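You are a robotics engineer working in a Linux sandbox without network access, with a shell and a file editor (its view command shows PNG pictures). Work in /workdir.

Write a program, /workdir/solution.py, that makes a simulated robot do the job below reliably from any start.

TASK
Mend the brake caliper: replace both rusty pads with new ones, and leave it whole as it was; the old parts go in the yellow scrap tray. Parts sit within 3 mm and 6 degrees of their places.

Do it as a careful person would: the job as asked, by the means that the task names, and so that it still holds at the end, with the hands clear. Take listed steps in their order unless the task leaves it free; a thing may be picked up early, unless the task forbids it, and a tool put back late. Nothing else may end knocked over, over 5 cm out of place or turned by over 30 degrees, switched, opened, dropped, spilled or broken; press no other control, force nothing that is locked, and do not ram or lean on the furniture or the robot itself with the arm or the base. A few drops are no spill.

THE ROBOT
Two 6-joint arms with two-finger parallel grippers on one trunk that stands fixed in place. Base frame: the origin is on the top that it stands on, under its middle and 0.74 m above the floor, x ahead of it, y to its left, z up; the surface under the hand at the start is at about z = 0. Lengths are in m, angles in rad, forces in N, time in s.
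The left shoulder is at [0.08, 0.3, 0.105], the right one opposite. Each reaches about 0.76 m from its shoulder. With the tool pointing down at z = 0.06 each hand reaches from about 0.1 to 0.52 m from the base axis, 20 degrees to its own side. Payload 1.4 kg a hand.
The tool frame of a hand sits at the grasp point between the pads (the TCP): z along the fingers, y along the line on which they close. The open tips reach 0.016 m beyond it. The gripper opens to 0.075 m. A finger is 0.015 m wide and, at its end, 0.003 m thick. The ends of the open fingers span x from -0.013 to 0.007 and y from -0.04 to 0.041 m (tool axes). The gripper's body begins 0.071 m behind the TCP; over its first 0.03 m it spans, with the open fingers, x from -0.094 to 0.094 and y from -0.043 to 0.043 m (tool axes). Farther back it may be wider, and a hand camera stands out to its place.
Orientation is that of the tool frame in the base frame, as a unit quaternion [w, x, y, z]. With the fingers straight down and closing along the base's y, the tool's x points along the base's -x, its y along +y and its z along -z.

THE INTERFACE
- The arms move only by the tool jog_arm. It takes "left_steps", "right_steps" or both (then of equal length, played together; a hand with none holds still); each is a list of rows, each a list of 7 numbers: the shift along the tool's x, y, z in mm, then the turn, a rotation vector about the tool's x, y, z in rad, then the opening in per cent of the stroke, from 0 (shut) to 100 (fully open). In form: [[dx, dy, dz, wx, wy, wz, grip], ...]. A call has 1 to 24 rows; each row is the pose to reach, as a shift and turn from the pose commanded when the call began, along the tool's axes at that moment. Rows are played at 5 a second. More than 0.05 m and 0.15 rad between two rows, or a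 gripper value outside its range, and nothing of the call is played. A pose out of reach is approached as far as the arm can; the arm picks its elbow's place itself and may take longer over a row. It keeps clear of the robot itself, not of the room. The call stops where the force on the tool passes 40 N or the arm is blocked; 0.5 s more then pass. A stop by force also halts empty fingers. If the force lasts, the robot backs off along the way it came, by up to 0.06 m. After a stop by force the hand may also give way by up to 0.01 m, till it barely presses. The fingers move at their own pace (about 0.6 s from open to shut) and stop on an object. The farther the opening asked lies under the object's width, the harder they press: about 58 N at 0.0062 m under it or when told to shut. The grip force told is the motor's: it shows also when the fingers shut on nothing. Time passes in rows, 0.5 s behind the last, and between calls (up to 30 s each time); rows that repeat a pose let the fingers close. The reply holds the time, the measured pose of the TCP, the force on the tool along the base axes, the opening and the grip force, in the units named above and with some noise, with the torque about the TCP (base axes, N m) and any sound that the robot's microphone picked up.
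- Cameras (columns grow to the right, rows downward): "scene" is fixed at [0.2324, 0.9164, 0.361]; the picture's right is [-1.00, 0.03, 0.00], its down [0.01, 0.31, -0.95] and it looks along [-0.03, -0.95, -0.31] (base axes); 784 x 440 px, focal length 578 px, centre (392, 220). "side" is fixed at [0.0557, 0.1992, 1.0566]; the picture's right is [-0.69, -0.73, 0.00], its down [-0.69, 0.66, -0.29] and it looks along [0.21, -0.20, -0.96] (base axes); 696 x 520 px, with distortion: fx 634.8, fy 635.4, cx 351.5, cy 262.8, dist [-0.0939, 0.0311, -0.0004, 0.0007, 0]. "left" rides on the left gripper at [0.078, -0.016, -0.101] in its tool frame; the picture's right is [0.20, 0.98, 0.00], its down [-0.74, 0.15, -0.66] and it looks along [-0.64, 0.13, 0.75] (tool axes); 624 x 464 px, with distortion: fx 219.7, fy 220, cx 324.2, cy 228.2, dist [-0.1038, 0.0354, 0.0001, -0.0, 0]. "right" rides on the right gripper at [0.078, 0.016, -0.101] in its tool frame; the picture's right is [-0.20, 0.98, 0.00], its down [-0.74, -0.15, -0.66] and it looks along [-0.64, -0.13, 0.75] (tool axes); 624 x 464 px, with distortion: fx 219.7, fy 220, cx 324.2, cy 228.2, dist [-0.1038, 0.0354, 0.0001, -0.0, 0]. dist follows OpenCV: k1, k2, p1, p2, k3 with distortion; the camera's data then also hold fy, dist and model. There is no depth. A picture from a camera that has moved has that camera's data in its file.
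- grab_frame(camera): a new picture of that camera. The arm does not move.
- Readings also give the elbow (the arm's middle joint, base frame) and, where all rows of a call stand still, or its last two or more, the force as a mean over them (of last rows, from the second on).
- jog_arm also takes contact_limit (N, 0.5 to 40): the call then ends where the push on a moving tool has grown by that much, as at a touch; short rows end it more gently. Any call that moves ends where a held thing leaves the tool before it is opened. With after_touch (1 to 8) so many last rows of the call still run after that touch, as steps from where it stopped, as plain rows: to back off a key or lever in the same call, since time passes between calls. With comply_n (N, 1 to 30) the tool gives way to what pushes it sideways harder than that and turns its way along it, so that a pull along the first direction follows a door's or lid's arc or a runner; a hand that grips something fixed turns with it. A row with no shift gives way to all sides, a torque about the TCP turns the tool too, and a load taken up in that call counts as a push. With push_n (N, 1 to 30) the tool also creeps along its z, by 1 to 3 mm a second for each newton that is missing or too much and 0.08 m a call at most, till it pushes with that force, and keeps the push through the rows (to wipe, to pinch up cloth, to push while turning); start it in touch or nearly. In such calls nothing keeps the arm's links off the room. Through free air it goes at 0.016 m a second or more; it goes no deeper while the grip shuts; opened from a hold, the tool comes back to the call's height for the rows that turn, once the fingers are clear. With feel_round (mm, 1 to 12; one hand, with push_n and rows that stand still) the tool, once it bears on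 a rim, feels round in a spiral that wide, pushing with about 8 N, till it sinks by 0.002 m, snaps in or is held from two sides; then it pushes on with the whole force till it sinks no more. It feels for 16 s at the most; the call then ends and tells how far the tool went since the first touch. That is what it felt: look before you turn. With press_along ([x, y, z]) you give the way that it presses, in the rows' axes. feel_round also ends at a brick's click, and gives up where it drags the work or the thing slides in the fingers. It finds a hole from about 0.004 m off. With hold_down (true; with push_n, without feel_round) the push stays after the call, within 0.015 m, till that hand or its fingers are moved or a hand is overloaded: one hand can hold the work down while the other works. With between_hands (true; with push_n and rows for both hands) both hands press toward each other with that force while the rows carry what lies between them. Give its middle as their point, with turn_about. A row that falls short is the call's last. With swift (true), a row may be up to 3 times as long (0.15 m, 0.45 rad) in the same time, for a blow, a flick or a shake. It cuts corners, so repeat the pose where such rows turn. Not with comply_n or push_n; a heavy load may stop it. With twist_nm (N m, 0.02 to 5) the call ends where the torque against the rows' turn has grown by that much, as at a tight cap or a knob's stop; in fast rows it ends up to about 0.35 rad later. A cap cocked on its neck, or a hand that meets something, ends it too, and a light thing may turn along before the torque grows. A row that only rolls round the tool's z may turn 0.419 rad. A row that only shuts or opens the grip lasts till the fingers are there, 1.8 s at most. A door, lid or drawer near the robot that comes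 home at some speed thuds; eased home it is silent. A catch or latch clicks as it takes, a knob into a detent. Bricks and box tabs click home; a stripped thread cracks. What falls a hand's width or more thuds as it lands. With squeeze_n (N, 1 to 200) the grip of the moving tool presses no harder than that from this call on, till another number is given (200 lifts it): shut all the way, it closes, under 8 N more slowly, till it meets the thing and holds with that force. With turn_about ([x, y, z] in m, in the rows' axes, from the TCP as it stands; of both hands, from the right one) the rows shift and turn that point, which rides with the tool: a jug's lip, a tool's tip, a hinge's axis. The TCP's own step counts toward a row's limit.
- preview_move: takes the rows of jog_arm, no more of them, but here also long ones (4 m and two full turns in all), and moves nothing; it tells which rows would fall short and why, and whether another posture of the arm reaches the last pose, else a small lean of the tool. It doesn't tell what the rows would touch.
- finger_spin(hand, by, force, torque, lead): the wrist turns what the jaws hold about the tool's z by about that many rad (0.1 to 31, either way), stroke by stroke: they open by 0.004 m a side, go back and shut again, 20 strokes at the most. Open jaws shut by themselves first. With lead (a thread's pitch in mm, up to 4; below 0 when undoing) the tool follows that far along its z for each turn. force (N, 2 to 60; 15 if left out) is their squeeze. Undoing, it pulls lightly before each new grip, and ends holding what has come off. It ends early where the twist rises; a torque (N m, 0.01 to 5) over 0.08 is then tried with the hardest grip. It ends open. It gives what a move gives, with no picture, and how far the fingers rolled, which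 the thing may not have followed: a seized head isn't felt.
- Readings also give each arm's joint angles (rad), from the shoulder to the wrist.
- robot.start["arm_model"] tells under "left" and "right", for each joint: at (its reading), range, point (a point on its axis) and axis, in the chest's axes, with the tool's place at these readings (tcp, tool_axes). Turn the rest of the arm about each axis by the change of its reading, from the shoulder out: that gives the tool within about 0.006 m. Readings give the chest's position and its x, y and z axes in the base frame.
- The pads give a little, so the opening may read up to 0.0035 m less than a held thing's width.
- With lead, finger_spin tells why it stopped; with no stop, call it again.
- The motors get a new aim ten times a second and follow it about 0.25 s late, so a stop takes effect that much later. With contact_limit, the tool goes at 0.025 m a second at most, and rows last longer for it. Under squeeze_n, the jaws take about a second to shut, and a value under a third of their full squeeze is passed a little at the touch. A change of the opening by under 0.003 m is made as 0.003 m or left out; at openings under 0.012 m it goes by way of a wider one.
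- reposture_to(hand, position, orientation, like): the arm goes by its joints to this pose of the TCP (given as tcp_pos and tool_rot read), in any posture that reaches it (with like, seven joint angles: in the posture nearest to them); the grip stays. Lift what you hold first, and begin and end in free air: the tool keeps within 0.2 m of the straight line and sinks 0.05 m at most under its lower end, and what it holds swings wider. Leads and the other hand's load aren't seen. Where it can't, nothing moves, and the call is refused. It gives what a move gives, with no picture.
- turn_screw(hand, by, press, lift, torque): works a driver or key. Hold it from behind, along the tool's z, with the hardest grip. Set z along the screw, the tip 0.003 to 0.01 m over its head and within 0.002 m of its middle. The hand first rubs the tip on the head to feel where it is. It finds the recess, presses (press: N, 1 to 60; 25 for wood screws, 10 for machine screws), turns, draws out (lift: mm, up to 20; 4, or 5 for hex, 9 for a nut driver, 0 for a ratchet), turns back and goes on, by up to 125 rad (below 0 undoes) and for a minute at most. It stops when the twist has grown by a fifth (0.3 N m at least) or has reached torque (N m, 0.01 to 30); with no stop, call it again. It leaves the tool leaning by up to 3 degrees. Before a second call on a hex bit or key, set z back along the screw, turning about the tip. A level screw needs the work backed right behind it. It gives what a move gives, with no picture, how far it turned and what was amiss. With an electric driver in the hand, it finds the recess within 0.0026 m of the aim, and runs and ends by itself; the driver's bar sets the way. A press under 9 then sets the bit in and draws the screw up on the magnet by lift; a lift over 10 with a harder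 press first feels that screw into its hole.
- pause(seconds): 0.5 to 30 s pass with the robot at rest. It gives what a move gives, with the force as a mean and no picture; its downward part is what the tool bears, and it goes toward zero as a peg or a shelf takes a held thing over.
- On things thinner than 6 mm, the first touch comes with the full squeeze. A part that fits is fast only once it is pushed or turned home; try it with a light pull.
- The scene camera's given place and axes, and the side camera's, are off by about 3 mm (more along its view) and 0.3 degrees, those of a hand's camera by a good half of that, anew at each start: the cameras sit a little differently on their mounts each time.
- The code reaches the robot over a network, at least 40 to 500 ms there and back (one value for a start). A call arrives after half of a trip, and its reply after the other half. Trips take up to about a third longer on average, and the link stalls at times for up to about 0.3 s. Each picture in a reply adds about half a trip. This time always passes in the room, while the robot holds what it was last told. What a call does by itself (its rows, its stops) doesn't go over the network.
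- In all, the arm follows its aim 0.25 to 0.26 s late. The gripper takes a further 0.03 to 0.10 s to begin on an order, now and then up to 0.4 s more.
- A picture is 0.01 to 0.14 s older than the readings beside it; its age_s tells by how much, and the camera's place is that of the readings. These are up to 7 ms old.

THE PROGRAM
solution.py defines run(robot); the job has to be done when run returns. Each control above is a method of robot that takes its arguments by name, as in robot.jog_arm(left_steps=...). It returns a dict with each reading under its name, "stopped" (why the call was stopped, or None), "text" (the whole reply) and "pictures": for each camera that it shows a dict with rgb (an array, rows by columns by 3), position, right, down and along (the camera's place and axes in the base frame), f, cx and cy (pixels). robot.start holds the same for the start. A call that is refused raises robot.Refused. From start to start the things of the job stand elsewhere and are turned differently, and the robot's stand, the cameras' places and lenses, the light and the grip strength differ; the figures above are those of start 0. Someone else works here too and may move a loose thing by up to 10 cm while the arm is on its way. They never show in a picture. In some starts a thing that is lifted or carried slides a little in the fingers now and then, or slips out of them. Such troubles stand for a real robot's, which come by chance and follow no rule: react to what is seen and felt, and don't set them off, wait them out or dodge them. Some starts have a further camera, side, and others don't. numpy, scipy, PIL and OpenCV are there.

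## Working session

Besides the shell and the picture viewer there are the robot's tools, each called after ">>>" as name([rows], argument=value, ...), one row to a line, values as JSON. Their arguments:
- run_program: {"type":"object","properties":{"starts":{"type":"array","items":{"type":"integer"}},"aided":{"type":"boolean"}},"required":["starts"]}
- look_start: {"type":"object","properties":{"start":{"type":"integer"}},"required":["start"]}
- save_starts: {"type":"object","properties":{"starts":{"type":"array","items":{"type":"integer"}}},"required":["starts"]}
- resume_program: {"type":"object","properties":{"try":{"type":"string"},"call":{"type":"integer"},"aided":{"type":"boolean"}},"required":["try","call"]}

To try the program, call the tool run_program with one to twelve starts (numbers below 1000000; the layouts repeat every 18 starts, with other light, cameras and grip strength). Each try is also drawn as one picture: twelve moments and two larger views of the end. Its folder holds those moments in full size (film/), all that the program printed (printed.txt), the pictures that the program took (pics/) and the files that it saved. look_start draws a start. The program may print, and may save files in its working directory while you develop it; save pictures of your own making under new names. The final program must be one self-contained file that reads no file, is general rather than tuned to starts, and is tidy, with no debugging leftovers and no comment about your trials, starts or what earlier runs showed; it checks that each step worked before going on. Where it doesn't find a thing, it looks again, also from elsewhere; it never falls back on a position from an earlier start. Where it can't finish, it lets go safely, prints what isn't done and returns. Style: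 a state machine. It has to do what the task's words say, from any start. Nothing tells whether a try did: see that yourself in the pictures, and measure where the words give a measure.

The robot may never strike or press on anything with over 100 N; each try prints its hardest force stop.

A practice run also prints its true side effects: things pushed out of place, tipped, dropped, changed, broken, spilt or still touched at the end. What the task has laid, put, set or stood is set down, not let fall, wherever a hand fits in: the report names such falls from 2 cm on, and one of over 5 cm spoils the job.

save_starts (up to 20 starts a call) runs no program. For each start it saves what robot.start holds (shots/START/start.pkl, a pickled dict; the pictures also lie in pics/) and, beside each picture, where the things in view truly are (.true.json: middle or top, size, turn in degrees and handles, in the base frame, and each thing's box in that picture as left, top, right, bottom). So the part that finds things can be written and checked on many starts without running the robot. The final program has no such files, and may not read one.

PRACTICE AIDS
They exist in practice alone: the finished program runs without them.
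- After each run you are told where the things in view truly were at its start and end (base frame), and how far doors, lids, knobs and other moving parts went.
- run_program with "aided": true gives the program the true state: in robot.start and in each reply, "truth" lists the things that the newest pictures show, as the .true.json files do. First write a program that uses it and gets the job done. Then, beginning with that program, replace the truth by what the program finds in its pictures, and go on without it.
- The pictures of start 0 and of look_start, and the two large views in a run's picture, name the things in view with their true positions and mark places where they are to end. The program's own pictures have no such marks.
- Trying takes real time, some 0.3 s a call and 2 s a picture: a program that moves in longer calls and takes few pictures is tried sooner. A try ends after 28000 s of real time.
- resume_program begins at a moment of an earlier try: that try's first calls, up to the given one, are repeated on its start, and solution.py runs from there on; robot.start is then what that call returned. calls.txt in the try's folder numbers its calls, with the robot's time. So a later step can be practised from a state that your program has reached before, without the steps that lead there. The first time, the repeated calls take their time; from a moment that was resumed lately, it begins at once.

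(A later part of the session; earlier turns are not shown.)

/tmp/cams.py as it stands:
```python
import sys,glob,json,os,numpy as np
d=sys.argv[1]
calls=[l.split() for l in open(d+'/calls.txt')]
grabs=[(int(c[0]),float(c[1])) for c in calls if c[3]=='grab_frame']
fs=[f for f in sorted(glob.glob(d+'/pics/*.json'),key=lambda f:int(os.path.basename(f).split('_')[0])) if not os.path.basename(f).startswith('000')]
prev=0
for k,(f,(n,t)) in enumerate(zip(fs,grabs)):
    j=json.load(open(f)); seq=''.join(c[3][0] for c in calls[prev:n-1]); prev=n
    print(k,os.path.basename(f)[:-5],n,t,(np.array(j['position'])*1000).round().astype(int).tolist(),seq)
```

>>> run_program(starts=[412,413,414,415,416,417,418,419,420,421,422,429])

```text
start 412: the program ran to its end; ended at 579 s after 484 calls; force stops 0; side effects: none; picture: runs/047_start412/film.png
truly, at the start (base frame, m): new blue pad middle [0.351, -0.086, 0.043], turned -78.0 degrees; new blue pad middle [0.419, -0.071, 0.043], turned -78.0 degrees; pad spring middle [0.36, 0.15, 0.087], turned -90.0 degrees; pad pin middle [0.352, 0.174, 0.087], turned -90.0 degrees; pad pin middle [0.352, 0.126, 0.087], turned -90.0 degrees; rusty pad middle [0.346, 0.15, 0.063], turned -90.0 degrees; rusty pad middle [0.374, 0.15, 0.063], turned 90.0 degrees; scrap top [0.32, 0.405, 0.004], turned -90.0 degrees; yellow scrap tray middle [0.32, 0.405, 0.014], turned -90.0 degrees; leaflet middle [0.581, 0.305, 0.133], turned -83.0 degrees; pad holder middle [0.385, -0.078, 0.013], turned -78.0 degrees; copper grease can middle [0.67, -0.37, 0.108], turned -105.0 degrees; brake fluid bottle middle [0.68, -0.27, 0.088], turned -90.0 degrees; engine oil bottle middle [0.67, -0.6, 0.112], turned -82.0 degrees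; brake pad box middle [0.67, 0.64, 0.038], turned -86.0 degrees
truly, at the end (base frame, m): new blue pad middle [0.346, 0.151, 0.063], turned -90.0 degrees; new blue pad middle [0.374, 0.151, 0.063], turned 90.0 degrees; pad spring middle [0.361, 0.151, 0.087], turned -90.0 degrees; pad pin middle [0.352, 0.174, 0.087], turned -90.0 degrees; pad pin middle [0.352, 0.126, 0.087], turned -90.0 degrees; rusty pad middle [0.319, 0.36, 0.012], turned 19.0 degrees; rusty pad middle [0.34, 0.451, 0.012], turned 176.0 degrees; scrap top [0.32, 0.405, 0.004], turned -90.0 degrees; yellow scrap tray middle [0.32, 0.405, 0.014], turned -90.0 degrees; leaflet middle [0.581, 0.305, 0.133], turned -83.0 degrees; idler gear middle [0.295, -0.865, 0.031], turned -86.0 degrees
Both pads are replaced, and the caliper is whole again.

start 413: the program ran to its end; ended at 868 s after 576 calls; force stops 0; side effects: none; picture: runs/047_start413/film.png
truly, at the start (base frame, m): new blue pad middle [0.268, -0.216, 0.043], turned -64.0 degrees; new blue pad middle [0.332, -0.186, 0.043], turned -64.0 degrees; pad spring middle [0.31, 0.0, 0.087], turned -90.0 degrees; pad pin middle [0.302, 0.024, 0.087], turned -90.0 degrees; pad pin middle [0.302, -0.024, 0.087], turned -90.0 degrees; rusty pad middle [0.296, 0.0, 0.063], turned -90.0 degrees; rusty pad middle [0.324, 0.0, 0.063], turned 90.0 degrees; scrap top [0.27, 0.255, 0.004], turned -90.0 degrees; yellow scrap tray middle [0.27, 0.255, 0.014], turned -90.0 degrees; pad holder middle [0.3, -0.201, 0.013], turned -64.0 degrees; brake fluid bottle middle [0.63, -0.42, 0.088], turned -90.0 degrees; brake pad box middle [0.62, 0.49, 0.038], turned -86.0 degrees; copper grease can middle [0.62, -0.52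, 0.108], turned -105.0 degrees; leaflet middle [0.549, 0.014, 0.133], turned -100.0 degrees
truly, at the end (base frame, m): new blue pad middle [0.296, 0.0, 0.063], turned -90.0 degrees; new blue pad middle [0.324, 0.001, 0.063], turned 90.0 degrees; pad spring middle [0.31, -0.001, 0.087], turned 91.0 degrees; pad pin middle [0.302, 0.024, 0.087], turned -90.0 degrees; pad pin middle [0.302, -0.024, 0.087], turned -90.0 degrees; rusty pad middle [0.286, 0.211, 0.012], turned -10.0 degrees; rusty pad middle [0.284, 0.311, 0.012], turned -167.0 degrees; scrap top [0.27, 0.255, 0.004], turned -90.0 degrees; yellow scrap tray middle [0.27, 0.255, 0.014], turned -90.0 degrees; pad holder middle [0.3, -0.201, 0.013], turned -65.0 degrees; copper grease can middle [0.62, -0.52, 0.108], turned -105.0 degrees; brake fluid bottle middle [0.63, -0.42, 0.088], turned -90.0 degrees; brake pad box middle [0.62, 0.49, 0.038], turned -86.0 degrees
Trouble: something slipped out of the left hand.
Trouble: the hand does not get down to the spring.
Both pads are replaced, and the caliper is whole again.

start 414: the program ran to its end; ended at 606 s after 441 calls; force stops 0; side effects: none; picture: runs/047_start414/film.png
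truly, at the start (base frame, m): new blue pad middle [0.15, -0.057, 0.043], turned -126.0 degrees; new blue pad middle [0.207, -0.098, 0.043], turned -126.0 degrees; pad spring middle [0.31, 0.05, 0.087], turned -90.0 degrees; pad pin middle [0.302, 0.074, 0.087], turned -90.0 degrees; pad pin middle [0.302, 0.026, 0.087], turned -90.0 degrees; rusty pad middle [0.296, 0.05, 0.063], turned -90.0 degrees; rusty pad middle [0.324, 0.05, 0.063], turned 90.0 degrees; scrap top [0.27, 0.305, 0.004], turned -90.0 degrees; yellow scrap tray middle [0.27, 0.305, 0.014], turned -90.0 degrees; brake fluid bottle middle [0.63, -0.37, 0.088], turned -90.0 degrees; copper grease can middle [0.62, -0.47, 0.108], turned -105.0 degrees; leaflet middle [0.531, 0.02, 0.133], turned -105.0 degrees; pad holder middle [0.178, -0.078, 0.013], turned -126.0 degrees; brake pad box middle [0.62, 0.54, 0.038], turned -86.0 degrees
truly, at the end (base frame, m): new blue pad middle [0.296, 0.05, 0.063], turned -90.0 degrees; new blue pad middle [0.324, 0.05, 0.063], turned 90.0 degrees; pad spring middle [0.311, 0.051, 0.087], turned -90.0 degrees; pad pin middle [0.302, 0.074, 0.087], turned -90.0 degrees; pad pin middle [0.302, 0.026, 0.087], turned -90.0 degrees; rusty pad middle [0.287, 0.249, 0.012], turned -13.0 degrees; rusty pad middle [0.285, 0.357, 0.012], turned -167.0 degrees; scrap top [0.27, 0.305, 0.004], turned -90.0 degrees; yellow scrap tray middle [0.27, 0.305, 0.014], turned -90.0 degrees; copper grease can middle [0.62, -0.47, 0.108], turned -105.0 degrees; brake pad box middle [0.62, 0.54, 0.038], turned -86.0 degrees; pad holder middle [0.178, -0.078, 0.013], turned -126.0 degrees
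Both pads are replaced, and the caliper is whole again.

start 415: the program ran to its end; ended at 684 s after 472 calls; force stops 0; side effects: none; picture: runs/047_start415/film.png
truly, at the start (base frame, m): new blue pad middle [0.206, -0.105, 0.043], turned -90.0 degrees; new blue pad middle [0.276, -0.105, 0.043], turned -90.0 degrees; pad spring middle [0.36, 0.1, 0.087], turned -90.0 degrees; pad pin middle [0.352, 0.124, 0.087], turned -90.0 degrees; pad pin middle [0.352, 0.076, 0.087], turned -90.0 degrees; rusty pad middle [0.346, 0.1, 0.063], turned -90.0 degrees; rusty pad middle [0.374, 0.1, 0.063], turned 90.0 degrees; scrap top [0.32, 0.355, 0.004], turned -90.0 degrees; yellow scrap tray middle [0.32, 0.355, 0.014], turned -90.0 degrees; leaflet middle [0.55, 0.222, 0.133], turned -92.0 degrees; pad holder middle [0.241, -0.105, 0.013], turned -90.0 degrees; brake fluid bottle middle [0.68, -0.32, 0.088], turned -90.0 degrees; copper grease can middle [0.67, -0.42, 0.108], turned -105.0 degrees; brake pad box middle [0.67, 0.59, 0.038], turned -86.0 degrees; engine oil bottle middle [0.67, -0.65, 0.112], turned -82.0 degrees
truly, at the end (base frame, m): new blue pad middle [0.346, 0.101, 0.063], turned -90.0 degrees; new blue pad middle [0.374, 0.099, 0.063], turned 90.0 degrees; pad spring middle [0.36, 0.1, 0.087], turned -90.0 degrees; pad pin middle [0.352, 0.124, 0.087], turned -90.0 degrees; pad pin middle [0.352, 0.076, 0.087], turned -90.0 degrees; rusty pad middle [0.319, 0.311, 0.012], turned 5.0 degrees; rusty pad middle [0.317, 0.4, 0.012], turned 180.0 degrees; scrap top [0.32, 0.355, 0.004], turned -90.0 degrees; yellow scrap tray middle [0.32, 0.355, 0.014], turned -90.0 degrees; pad holder middle [0.24, -0.105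, 0.013], turned -91.0 degrees; leaflet middle [0.55, 0.222, 0.133], turned -92.0 degrees
Both pads are replaced, and the caliper is whole again.

start 416: the program ran to its end; ended at 637 s after 515 calls; force stops 0; side effects: none; picture: runs/047_start416/film.png
truly, at the start (base frame, m): new blue pad middle [0.358, -0.265, 0.043], turned -84.0 degrees; new blue pad middle [0.428, -0.258, 0.043], turned -84.0 degrees; pad spring middle [0.36, -0.05, 0.087], turned -90.0 degrees; pad pin middle [0.352, -0.026, 0.087], turned -90.0 degrees; pad pin middle [0.352, -0.074, 0.087], turned -90.0 degrees; rusty pad middle [0.346, -0.05, 0.063], turned -90.0 degrees; rusty pad middle [0.374, -0.05, 0.063], turned 90.0 degrees; scrap top [0.32, 0.205, 0.004], turned -90.0 degrees; pad holder middle [0.393, -0.261, 0.013], turned -84.0 degrees; yellow scrap tray middle [0.32, 0.205, 0.014], turned -90.0 degrees; leaflet middle [0.595, 0.104, 0.133], turned -86.0 degrees; brake pad box middle [0.67, 0.44, 0.038], turned -86.0 degrees; brake fluid bottle middle [0.68, -0.47, 0.088], turned -90.0 degrees; copper grease can middle [0.67, -0.57, 0.108], turned -105.0 degrees
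truly, at the end (base frame, m): new blue pad middle [0.346, -0.05, 0.063], turned -90.0 degrees; new blue pad middle [0.374, -0.05, 0.063], turned 91.0 degrees; pad spring middle [0.36, -0.051, 0.087], turned -91.0 degrees; pad pin middle [0.352, -0.026, 0.087], turned -90.0 degrees; pad pin middle [0.352, -0.074, 0.087], turned -90.0 degrees; rusty pad middle [0.318, 0.164, 0.012], turned 4.0 degrees; rusty pad middle [0.319, 0.254, 0.012], turned 162.0 degrees; scrap top [0.32, 0.205, 0.004], turned -90.0 degrees; pad holder middle [0.393, -0.261, 0.013], turned -84.0 degrees; yellow scrap tray middle [0.32, 0.205, 0.014], turned -90.0 degrees; copper grease can middle [0.67, -0.57, 0.108], turned -105.0 degrees
Both pads are replaced, and the caliper is whole again.

start 417: the program ran to its end; ended at 803 s after 492 calls; force stops 0; side effects: none; picture: runs/047_start417/film.png
truly, at the start (base frame, m): new blue pad middle [0.33, -0.314, 0.043], turned -79.0 degrees; new blue pad middle [0.399, -0.3, 0.043], turned -79.0 degrees; pad spring middle [0.31, -0.05, 0.087], turned -90.0 degrees; pad pin middle [0.302, -0.026, 0.087], turned -90.0 degrees; pad pin middle [0.302, -0.074, 0.087], turned -90.0 degrees; rusty pad middle [0.296, -0.05, 0.063], turned -90.0 degrees; rusty pad middle [0.324, -0.05, 0.063], turned 90.0 degrees; scrap top [0.27, 0.205, 0.004], turned -90.0 degrees; pad holder middle [0.365, -0.307, 0.013], turned -79.0 degrees; yellow scrap tray middle [0.27, 0.205, 0.014], turned -90.0 degrees; brake pad box middle [0.62, 0.44, 0.038], turned -86.0 degrees; brake fluid bottle middle [0.63, -0.47, 0.088], turned -90.0 degrees; leaflet middle [0.528, 0.017, 0.133], turned -96.0 degrees; copper grease can middle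 [0.62, -0.57, 0.108], turned -105.0 degrees
truly, at the end (base frame, m): new blue pad middle [0.296, -0.05, 0.063], turned -90.0 degrees; new blue pad middle [0.325, -0.051, 0.063], turned 90.0 degrees; pad spring middle [0.312, -0.05, 0.087], turned -90.0 degrees; pad pin middle [0.302, -0.026, 0.087], turned -90.0 degrees; pad pin middle [0.302, -0.074, 0.087], turned -90.0 degrees; rusty pad middle [0.282, 0.16, 0.012], turned -10.0 degrees; rusty pad middle [0.269, 0.261, 0.012], turned 176.0 degrees; scrap top [0.27, 0.205, 0.004], turned -90.0 degrees; pad holder middle [0.364, -0.307, 0.013], turned -79.0 degrees; yellow scrap tray middle [0.27, 0.205, 0.014], turned -90.0 degrees; copper grease can middle [0.62, -0.57, 0.108], turned -105.0 degrees; brake pad box middle [0.62, 0.44, 0.038], turned -86.0 degrees; brake fluid bottle middle [0.63, -0.47, 0.088], turned -90.0 degrees
Both pads are replaced, and the caliper is whole again.

start 418: the program ran to its end; ended at 696 s after 468 calls; force stops 0; side effects: none; picture: runs/047_start418/film.png
truly, at the start (base frame, m): new blue pad middle [0.301, -0.082, 0.043], turned -88.0 degrees; new blue pad middle [0.371, -0.08, 0.043], turned -88.0 degrees; pad spring middle [0.26, 0.1, 0.087], turned -90.0 degrees; pad pin middle [0.252, 0.124, 0.087], turned -90.0 degrees; pad pin middle [0.252, 0.076, 0.087], turned -90.0 degrees; rusty pad middle [0.246, 0.1, 0.063], turned -90.0 degrees; rusty pad middle [0.274, 0.1, 0.063], turned 90.0 degrees; scrap top [0.22, 0.355, 0.004], turned -90.0 degrees; yellow scrap tray middle [0.22, 0.355, 0.014], turned -90.0 degrees; leaflet middle [0.464, 0.237, 0.133], turned -83.0 degrees; brake fluid bottle middle [0.58, -0.32, 0.088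], turned -90.0 degrees; copper grease can middle [0.57, -0.42, 0.108], turned -105.0 degrees; pad holder middle [0.336, -0.081, 0.013], turned -88.0 degrees; engine oil bottle middle [0.57, -0.65, 0.112], turned -82.0 degrees; brake pad box middle [0.57, 0.59, 0.038], turned -86.0 degrees
truly, at the end (base frame, m): new blue pad middle [0.246, 0.1, 0.063], turned -90.0 degrees; new blue pad middle [0.275, 0.101, 0.063], turned 90.0 degrees; pad spring middle [0.26, 0.1, 0.087], turned -90.0 degrees; pad pin middle [0.252, 0.124, 0.087], turned -89.0 degrees; pad pin middle [0.252, 0.076, 0.087], turned -90.0 degrees; rusty pad middle [0.238, 0.328, 0.012], turned -1.0 degrees; rusty pad middle [0.232, 0.407, 0.012], turned -138.0 degrees; scrap top [0.22, 0.355, 0.004], turned -90.0 degrees; yellow scrap tray middle [0.22, 0.355, 0.014], turned -90.0 degrees; leaflet middle [0.464, 0.237, 0.133], turned -83.0 degrees; copper grease can middle [0.57, -0.42, 0.108], turned -105.0 degrees; brake pad box middle [0.57, 0.59, 0.038], turned -86.0 degrees; engine oil bottle middle [0.57, -0.65, 0.112], turned -82.0 degrees; brake fluid bottle middle [0.58, -0.32, 0.088], turned -90.0 degrees; idler gear middle [0.195, -0.915, 0.031], turned -86.0 degrees
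Both pads are replaced, and the caliper is whole again.

start 419: the program ran to its end; ended at 711 s after 476 calls; force stops 0; side effects: none; picture: runs/047_start419/film.png
truly, at the start (base frame, m): new blue pad middle [0.293, -0.136, 0.043], turned -93.0 degrees; new blue pad middle [0.363, -0.14, 0.043], turned -93.0 degrees; pad spring middle [0.36, 0.1, 0.087], turned -90.0 degrees; pad pin middle [0.352, 0.124, 0.087], turned -90.0 degrees; pad pin middle [0.352, 0.076, 0.087], turned -90.0 degrees; rusty pad middle [0.346, 0.1, 0.063], turned -90.0 degrees; rusty pad middle [0.374, 0.1, 0.063], turned 90.0 degrees; scrap top [0.32, 0.355, 0.004], turned -90.0 degrees; yellow scrap tray middle [0.32, 0.355, 0.014], turned -90.0 degrees; pad holder middle [0.328, -0.138, 0.013], turned -93.0 degrees; leaflet middle [0.572, 0.16, 0.133], turned -73.0 degrees; brake fluid bottle middle [0.68, -0.32, 0.088], turned -90.0 degrees; copper grease can middle [0.67, -0.42, 0.108], turned -105.0 degrees; brake pad box middle [0.67, 0.59, 0.038], turned -86.0 degrees; engine oil bottle middle [0.67, -0.65, 0.112], turned -82.0 degrees
truly, at the end (base frame, m): new blue pad middle [0.346, 0.101, 0.063], turned -90.0 degrees; new blue pad middle [0.374, 0.101, 0.063], turned 90.0 degrees; pad spring middle [0.36, 0.101, 0.087], turned -90.0 degrees; pad pin middle [0.352, 0.124, 0.087], turned -90.0 degrees; pad pin middle [0.352, 0.076, 0.087], turned -90.0 degrees; rusty pad middle [0.339, 0.309, 0.012], turned 0.0 degrees; rusty pad middle [0.3, 0.402, 0.012], turned 174.0 degrees; scrap top [0.32, 0.355, 0.004], turned -90.0 degrees; yellow scrap tray middle [0.32, 0.355, 0.014], turned -90.0 degrees; pad holder middle [0.328, -0.138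, 0.013], turned -94.0 degrees
Both pads are replaced, and the caliper is whole again.

start 420: the program ran to its end; ended at 591 s after 465 calls; force stops 0; side effects: none; picture: runs/047_start420/film.png
truly, at the start (base frame, m): new blue pad middle [0.25, -0.17, 0.043], turned -66.0 degrees; new blue pad middle [0.314, -0.141, 0.043], turned -66.0 degrees; pad spring middle [0.36, 0.1, 0.087], turned -90.0 degrees; pad pin middle [0.352, 0.124, 0.087], turned -90.0 degrees; pad pin middle [0.352, 0.076, 0.087], turned -90.0 degrees; rusty pad middle [0.346, 0.1, 0.063], turned -90.0 degrees; rusty pad middle [0.374, 0.1, 0.063], turned 90.0 degrees; scrap top [0.32, 0.355, 0.004], turned -90.0 degrees; yellow scrap tray middle [0.32, 0.355, 0.014], turned -90.0 degrees; pad holder middle [0.282, -0.156, 0.013], turned -66.0 degrees; leaflet middle [0.631, 0.219, 0.133], turned -89.0 degrees; brake fluid bottle middle [0.68, -0.32, 0.088], turned -90.0 degrees; copper grease can middle [0.67, -0.42, 0.108], turned -105.0 degrees; brake pad box middle [0.67, 0.59, 0.038], turned -86.0 degrees; engine oil bottle middle [0.67, -0.65, 0.112], turned -82.0 degrees
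truly, at the end (base frame, m): new blue pad middle [0.346, 0.1, 0.063], turned -91.0 degrees; new blue pad middle [0.374, 0.101, 0.063], turned 90.0 degrees; pad spring middle [0.361, 0.101, 0.087], turned -90.0 degrees; pad pin middle [0.352, 0.124, 0.087], turned -91.0 degrees; pad pin middle [0.352, 0.076, 0.087], turned -90.0 degrees; rusty pad middle [0.321, 0.312, 0.012], turned 3.0 degrees; rusty pad middle [0.32, 0.403, 0.012], turned 174.0 degrees; scrap top [0.32, 0.355, 0.004], turned -90.0 degrees; yellow scrap tray middle [0.32, 0.355, 0.014], turned -90.0 degrees; pad holder middle [0.282, -0.156, 0.013], turned -66.0 degrees
Both pads are replaced, and the caliper is whole again.

start 421: the program ran to its end; ended at 673 s after 459 calls; force stops 0; side effects: none; picture: runs/047_start421/film.png
truly, at the start (base frame, m): new blue pad middle [0.17, -0.083, 0.043], turned -50.0 degrees; new blue pad middle [0.224, -0.039, 0.043], turned -50.0 degrees; pad spring middle [0.36, 0.15, 0.087], turned -90.0 degrees; pad pin middle [0.352, 0.174, 0.087], turned -90.0 degrees; pad pin middle [0.352, 0.126, 0.087], turned -90.0 degrees; rusty pad middle [0.346, 0.15, 0.063], turned -90.0 degrees; rusty pad middle [0.374, 0.15, 0.063], turned 90.0 degrees; scrap top [0.32, 0.405, 0.004], turned -90.0 degrees; yellow scrap tray middle [0.32, 0.405, 0.014], turned -90.0 degrees; leaflet middle [0.608, 0.173, 0.133], turned -90.0 degrees; copper grease can middle [0.67, -0.37, 0.108], turned -105.0 degrees; brake fluid bottle middle [0.68, -0.27, 0.088], turned -90.0 degrees; pad holder middle [0.197, -0.061, 0.013], turned -50.0 degrees; engine oil bottle middle [0.67, -0.6, 0.112], turned -82.0 degrees; brake pad box middle [0.67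, 0.64, 0.038], turned -86.0 degrees
truly, at the end (base frame, m): new blue pad middle [0.346, 0.15, 0.063], turned -90.0 degrees; new blue pad middle [0.374, 0.151, 0.063], turned 90.0 degrees; pad spring middle [0.361, 0.151, 0.087], turned -90.0 degrees; pad pin middle [0.352, 0.174, 0.087], turned -90.0 degrees; pad pin middle [0.352, 0.126, 0.087], turned -90.0 degrees; rusty pad middle [0.32, 0.361, 0.012], turned 18.0 degrees; rusty pad middle [0.341, 0.451, 0.012], turned 178.0 degrees; scrap top [0.32, 0.405, 0.004], turned -90.0 degrees; yellow scrap tray middle [0.32, 0.405, 0.014], turned -90.0 degrees
Both pads are replaced, and the caliper is whole again.

start 422: the program ran to its end; ended at 536 s after 479 calls; force stops 0; side effects: none; picture: runs/047_start422/film.png
truly, at the start (base frame, m): new blue pad middle [0.125, -0.088, 0.043], turned -108.0 degrees; new blue pad middle [0.192, -0.11, 0.043], turned -108.0 degrees; pad spring middle [0.26, 0.1, 0.087], turned -90.0 degrees; pad pin middle [0.252, 0.124, 0.087], turned -90.0 degrees; pad pin middle [0.252, 0.076, 0.087], turned -90.0 degrees; rusty pad middle [0.246, 0.1, 0.063], turned -90.0 degrees; rusty pad middle [0.274, 0.1, 0.063], turned 90.0 degrees; scrap top [0.22, 0.355, 0.004], turned -90.0 degrees; yellow scrap tray middle [0.22, 0.355, 0.014], turned -90.0 degrees; brake fluid bottle middle [0.58, -0.32, 0.088], turned -90.0 degrees; copper grease can middle [0.57, -0.42, 0.108], turned -105.0 degrees; leaflet middle [0.471, 0.099, 0.133], turned -88.0 degrees; pad holder middle [0.159, -0.099, 0.013], turned -108.0 degrees; engine oil bottle middle [0.57, -0.65, 0.112], turned -82.0 degrees; brake pad box middle [0.57, 0.59, 0.038], turned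 -86.0 degrees
truly, at the end (base frame, m): new blue pad middle [0.246, 0.101, 0.063], turned -91.0 degrees; new blue pad middle [0.274, 0.101, 0.063], turned 90.0 degrees; pad spring middle [0.261, 0.101, 0.087], turned -90.0 degrees; pad pin middle [0.252, 0.124, 0.087], turned -90.0 degrees; pad pin middle [0.252, 0.076, 0.087], turned -90.0 degrees; rusty pad middle [0.234, 0.302, 0.012], turned -11.0 degrees; rusty pad middle [0.234, 0.407, 0.012], turned -153.0 degrees; scrap top [0.22, 0.355, 0.004], turned -90.0 degrees; yellow scrap tray middle [0.22, 0.355, 0.014], turned -90.0 degrees; copper grease can middle [0.57, -0.42, 0.108], turned -105.0 degrees; engine oil bottle middle [0.57, -0.65, 0.112], turned -82.0 degrees; brake fluid bottle middle [0.58, -0.32, 0.088], turned -90.0 degrees; brake pad box middle [0.57, 0.59, 0.038], turned -86.0 degrees; pad holder middle [0.159, -0.099, 0.013], turned -108.0 degrees
Both pads are replaced, and the caliper is whole again.

start 429: the program ran to its end; ended at 595 s after 472 calls; force stops 0; side effects: none; picture: runs/047_start429/film.png
truly, at the start (base frame, m): new blue pad middle [0.28, -0.091, 0.043], turned -115.0 degrees; new blue pad middle [0.344, -0.121, 0.043], turned -115.0 degrees; pad spring middle [0.36, 0.15, 0.087], turned -90.0 degrees; pad pin middle [0.352, 0.174, 0.087], turned -90.0 degrees; pad pin middle [0.352, 0.126, 0.087], turned -90.0 degrees; rusty pad middle [0.346, 0.15, 0.063], turned -90.0 degrees; rusty pad middle [0.374, 0.15, 0.063], turned 90.0 degrees; scrap top [0.32, 0.405, 0.004], turned -90.0 degrees; yellow scrap tray middle [0.32, 0.405, 0.014], turned -90.0 degrees; leaflet middle [0.559, 0.136, 0.133], turned -78.0 degrees;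 pad holder middle [0.312, -0.106, 0.013], turned -115.0 degrees; copper grease can middle [0.67, -0.37, 0.108], turned -105.0 degrees; brake fluid bottle middle [0.68, -0.27, 0.088], turned -90.0 degrees; engine oil bottle middle [0.67, -0.6, 0.112], turned -82.0 degrees; brake pad box middle [0.67, 0.64, 0.038], turned -86.0 degrees
truly, at the end (base frame, m): new blue pad middle [0.346, 0.15, 0.063], turned -90.0 degrees; new blue pad middle [0.374, 0.15, 0.063], turned 91.0 degrees; pad spring middle [0.36, 0.149, 0.087], turned -90.0 degrees; pad pin middle [0.352, 0.174, 0.087], turned -90.0 degrees; pad pin middle [0.352, 0.126, 0.087], turned -90.0 degrees; rusty pad middle [0.319, 0.36, 0.012], turned 19.0 degrees; rusty pad middle [0.32, 0.453, 0.012], turned 177.0 degrees; scrap top [0.32, 0.405, 0.004], turned -90.0 degrees; yellow scrap tray middle [0.32, 0.405, 0.014], turned -90.0 degrees; pad holder middle [0.311, -0.107, 0.013], turned -116.0 degrees
Both pads are replaced, and the caliper is whole again.
```

View /workdir/runs/047_start413/film.png

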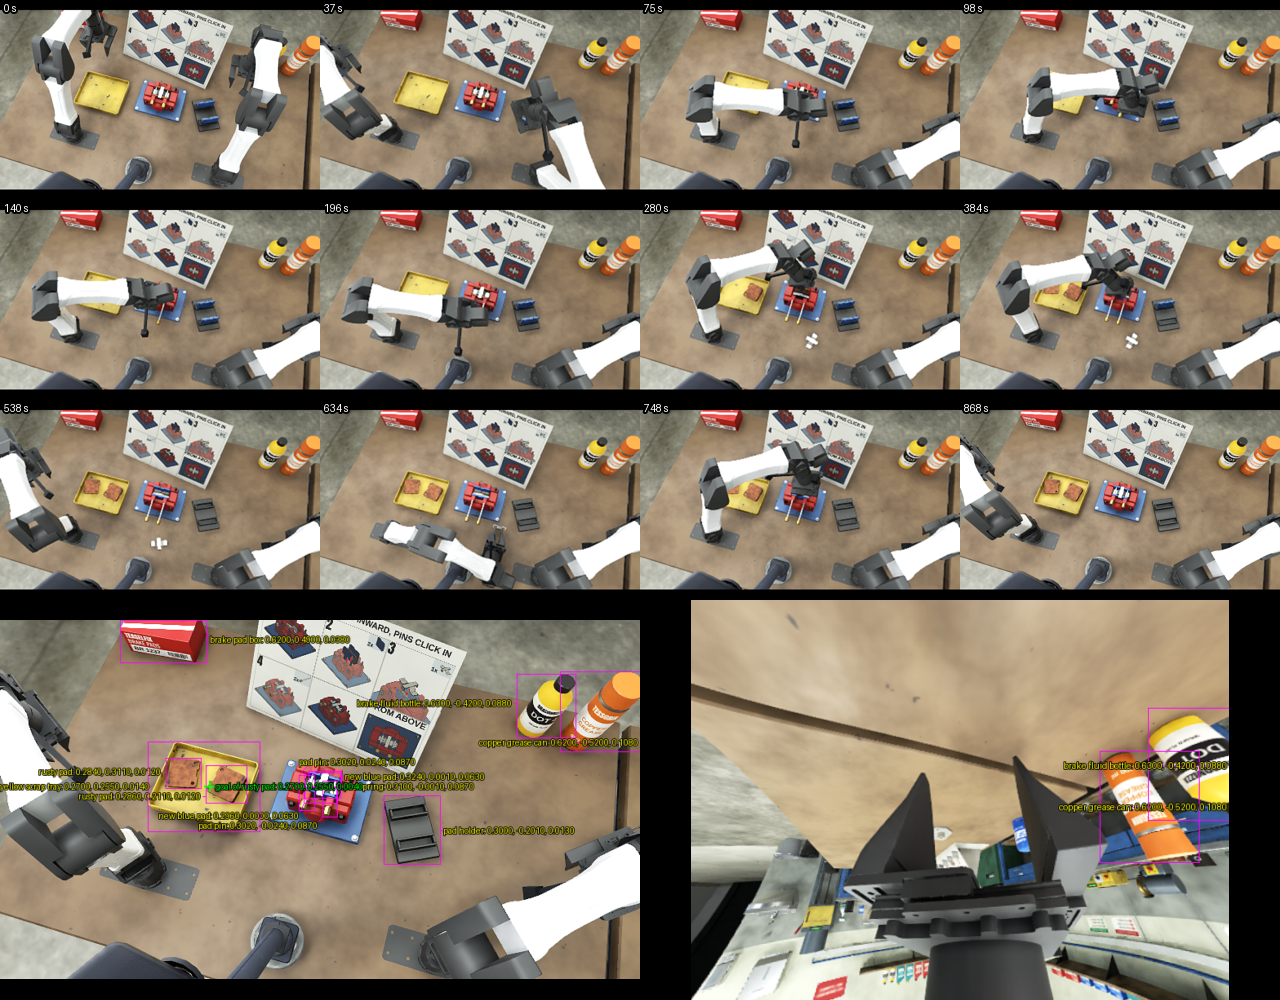

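```bash
cd /workdir; cmp solution.py runs/047_start413/solution.py && echo "solution.py is the tested file"; python /tmp/cams.py runs/047_start413 | cut -c1-70 | sed -n '27,48p;72,100p'; ls runs/047_start413/film
```

```text
solution.py is the tested file
26 177_left 148 208.9 [295, 100, 181] j
27 182_left 153 215.5 [293, 103, 209] jjjj
28 186_left 156 221.7 [37, -84, 144] pj
29 196_left 166 232.5 [38, -84, 137] jjjjjjjjj
30 199_left 168 238.8 [275, 119, 179] j
31 201_left 170 241.0 [275, 120, 149] j
32 205_left 174 247.8 [276, 122, 222] jjj
33 208_left 176 251.5 [218, 312, 263] j
34 211_left 179 256.9 [184, 303, 127] pj
35 224_left 191 270.6 [172, 326, 143] jjjjjjjjjjj
36 226_left 193 275.7 [313, 121, 176] j
37 228_left 195 278.0 [314, 121, 148] j
38 232_left 198 283.0 [313, 122, 222] jj
39 234_left 200 286.7 [211, 311, 262] j
40 237_left 203 292.5 [187, 199, 131] pj
41 249_left 214 305.4 [175, 187, 161] jjjjjjjjjj
42 253_left 217 311.7 [191, -113, 193] pj
43 255_left 219 314.2 [192, -111, 138] j
44 257_left 221 316.4 [192, -112, 110] j
45 261_left 225 321.1 [190, -107, 133] jjj
46 264_left 228 326.9 [71, 137, 139] pj
47 275_left 238 337.8 [74, 125, 132] jjjjjjjjj
71 412_left 367 519.1 [43, -86, 132] j
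72 414_left 369 521.4 [42, -86, 101] j
73 419_left 374 528.7 [44, -86, 130] jjjj
74 428_right 382 545.9 [70, -222, 259] jjjjpjj
75 436_left 389 577.8 [55, 96, 121] jjppjj
76 438_left 391 581.5 [52, 91, 70] j
77 440_left 393 584.8 [52, 90, 39] j
78 449_left 401 602.0 [57, 87, 122] jjjjppj
79 451_left 403 605.7 [54, 92, 69] j
80 453_left 405 608.9 [52, 91, 38] j
81 457_left 409 615.7 [53, 90, 66] jjj
82 462_left 414 626.5 [122, -91, 226] ppjj
83 479_right 430 657.0 [86, -227, 260] jjjjjjjjjjjjjpj
84 486_right 436 679.0 [73, -94, 197] jppjj
85 488_right 438 681.8 [71, -93, 140] j
86 490_right 440 685.0 [71, -92, 110] j
87 494_right 444 691.4 [71, -94, 137] jjj
88 498_right 448 699.0 [172, -186, 152] pjj
89 513_right 462 714.3 [171, -193, 139] jjjjjjjjjjjjj
90 520_left 469 730.6 [80, -29, 184] jjppjj
91 522_left 471 733.3 [80, -31, 132] j
92 524_left 473 735.5 [81, -32, 101] j
93 530_left 479 743.5 [81, -32, 128] jjjjj
94 533_left 481 748.0 [292, 102, 207] j
95 537_left 485 752.2 [295, 103, 185] jjj
96 546_left 494 762.3 [294, 100, 215] jjjjjjjj
97 548_left 496 767.7 [187, -18, 220] j
98 551_left 499 771.1 [57, -42, 166] pj
99 553_left 501 773.4 [56, -41, 136] j
00_0s.png
01_37s.png
02_75s.png
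03_98s.png
04_140s.png
05_196s.png
06_280s.png
07_384s.png
08_538s.png
09_634s.png
10_748s.png
11_868s.png
```

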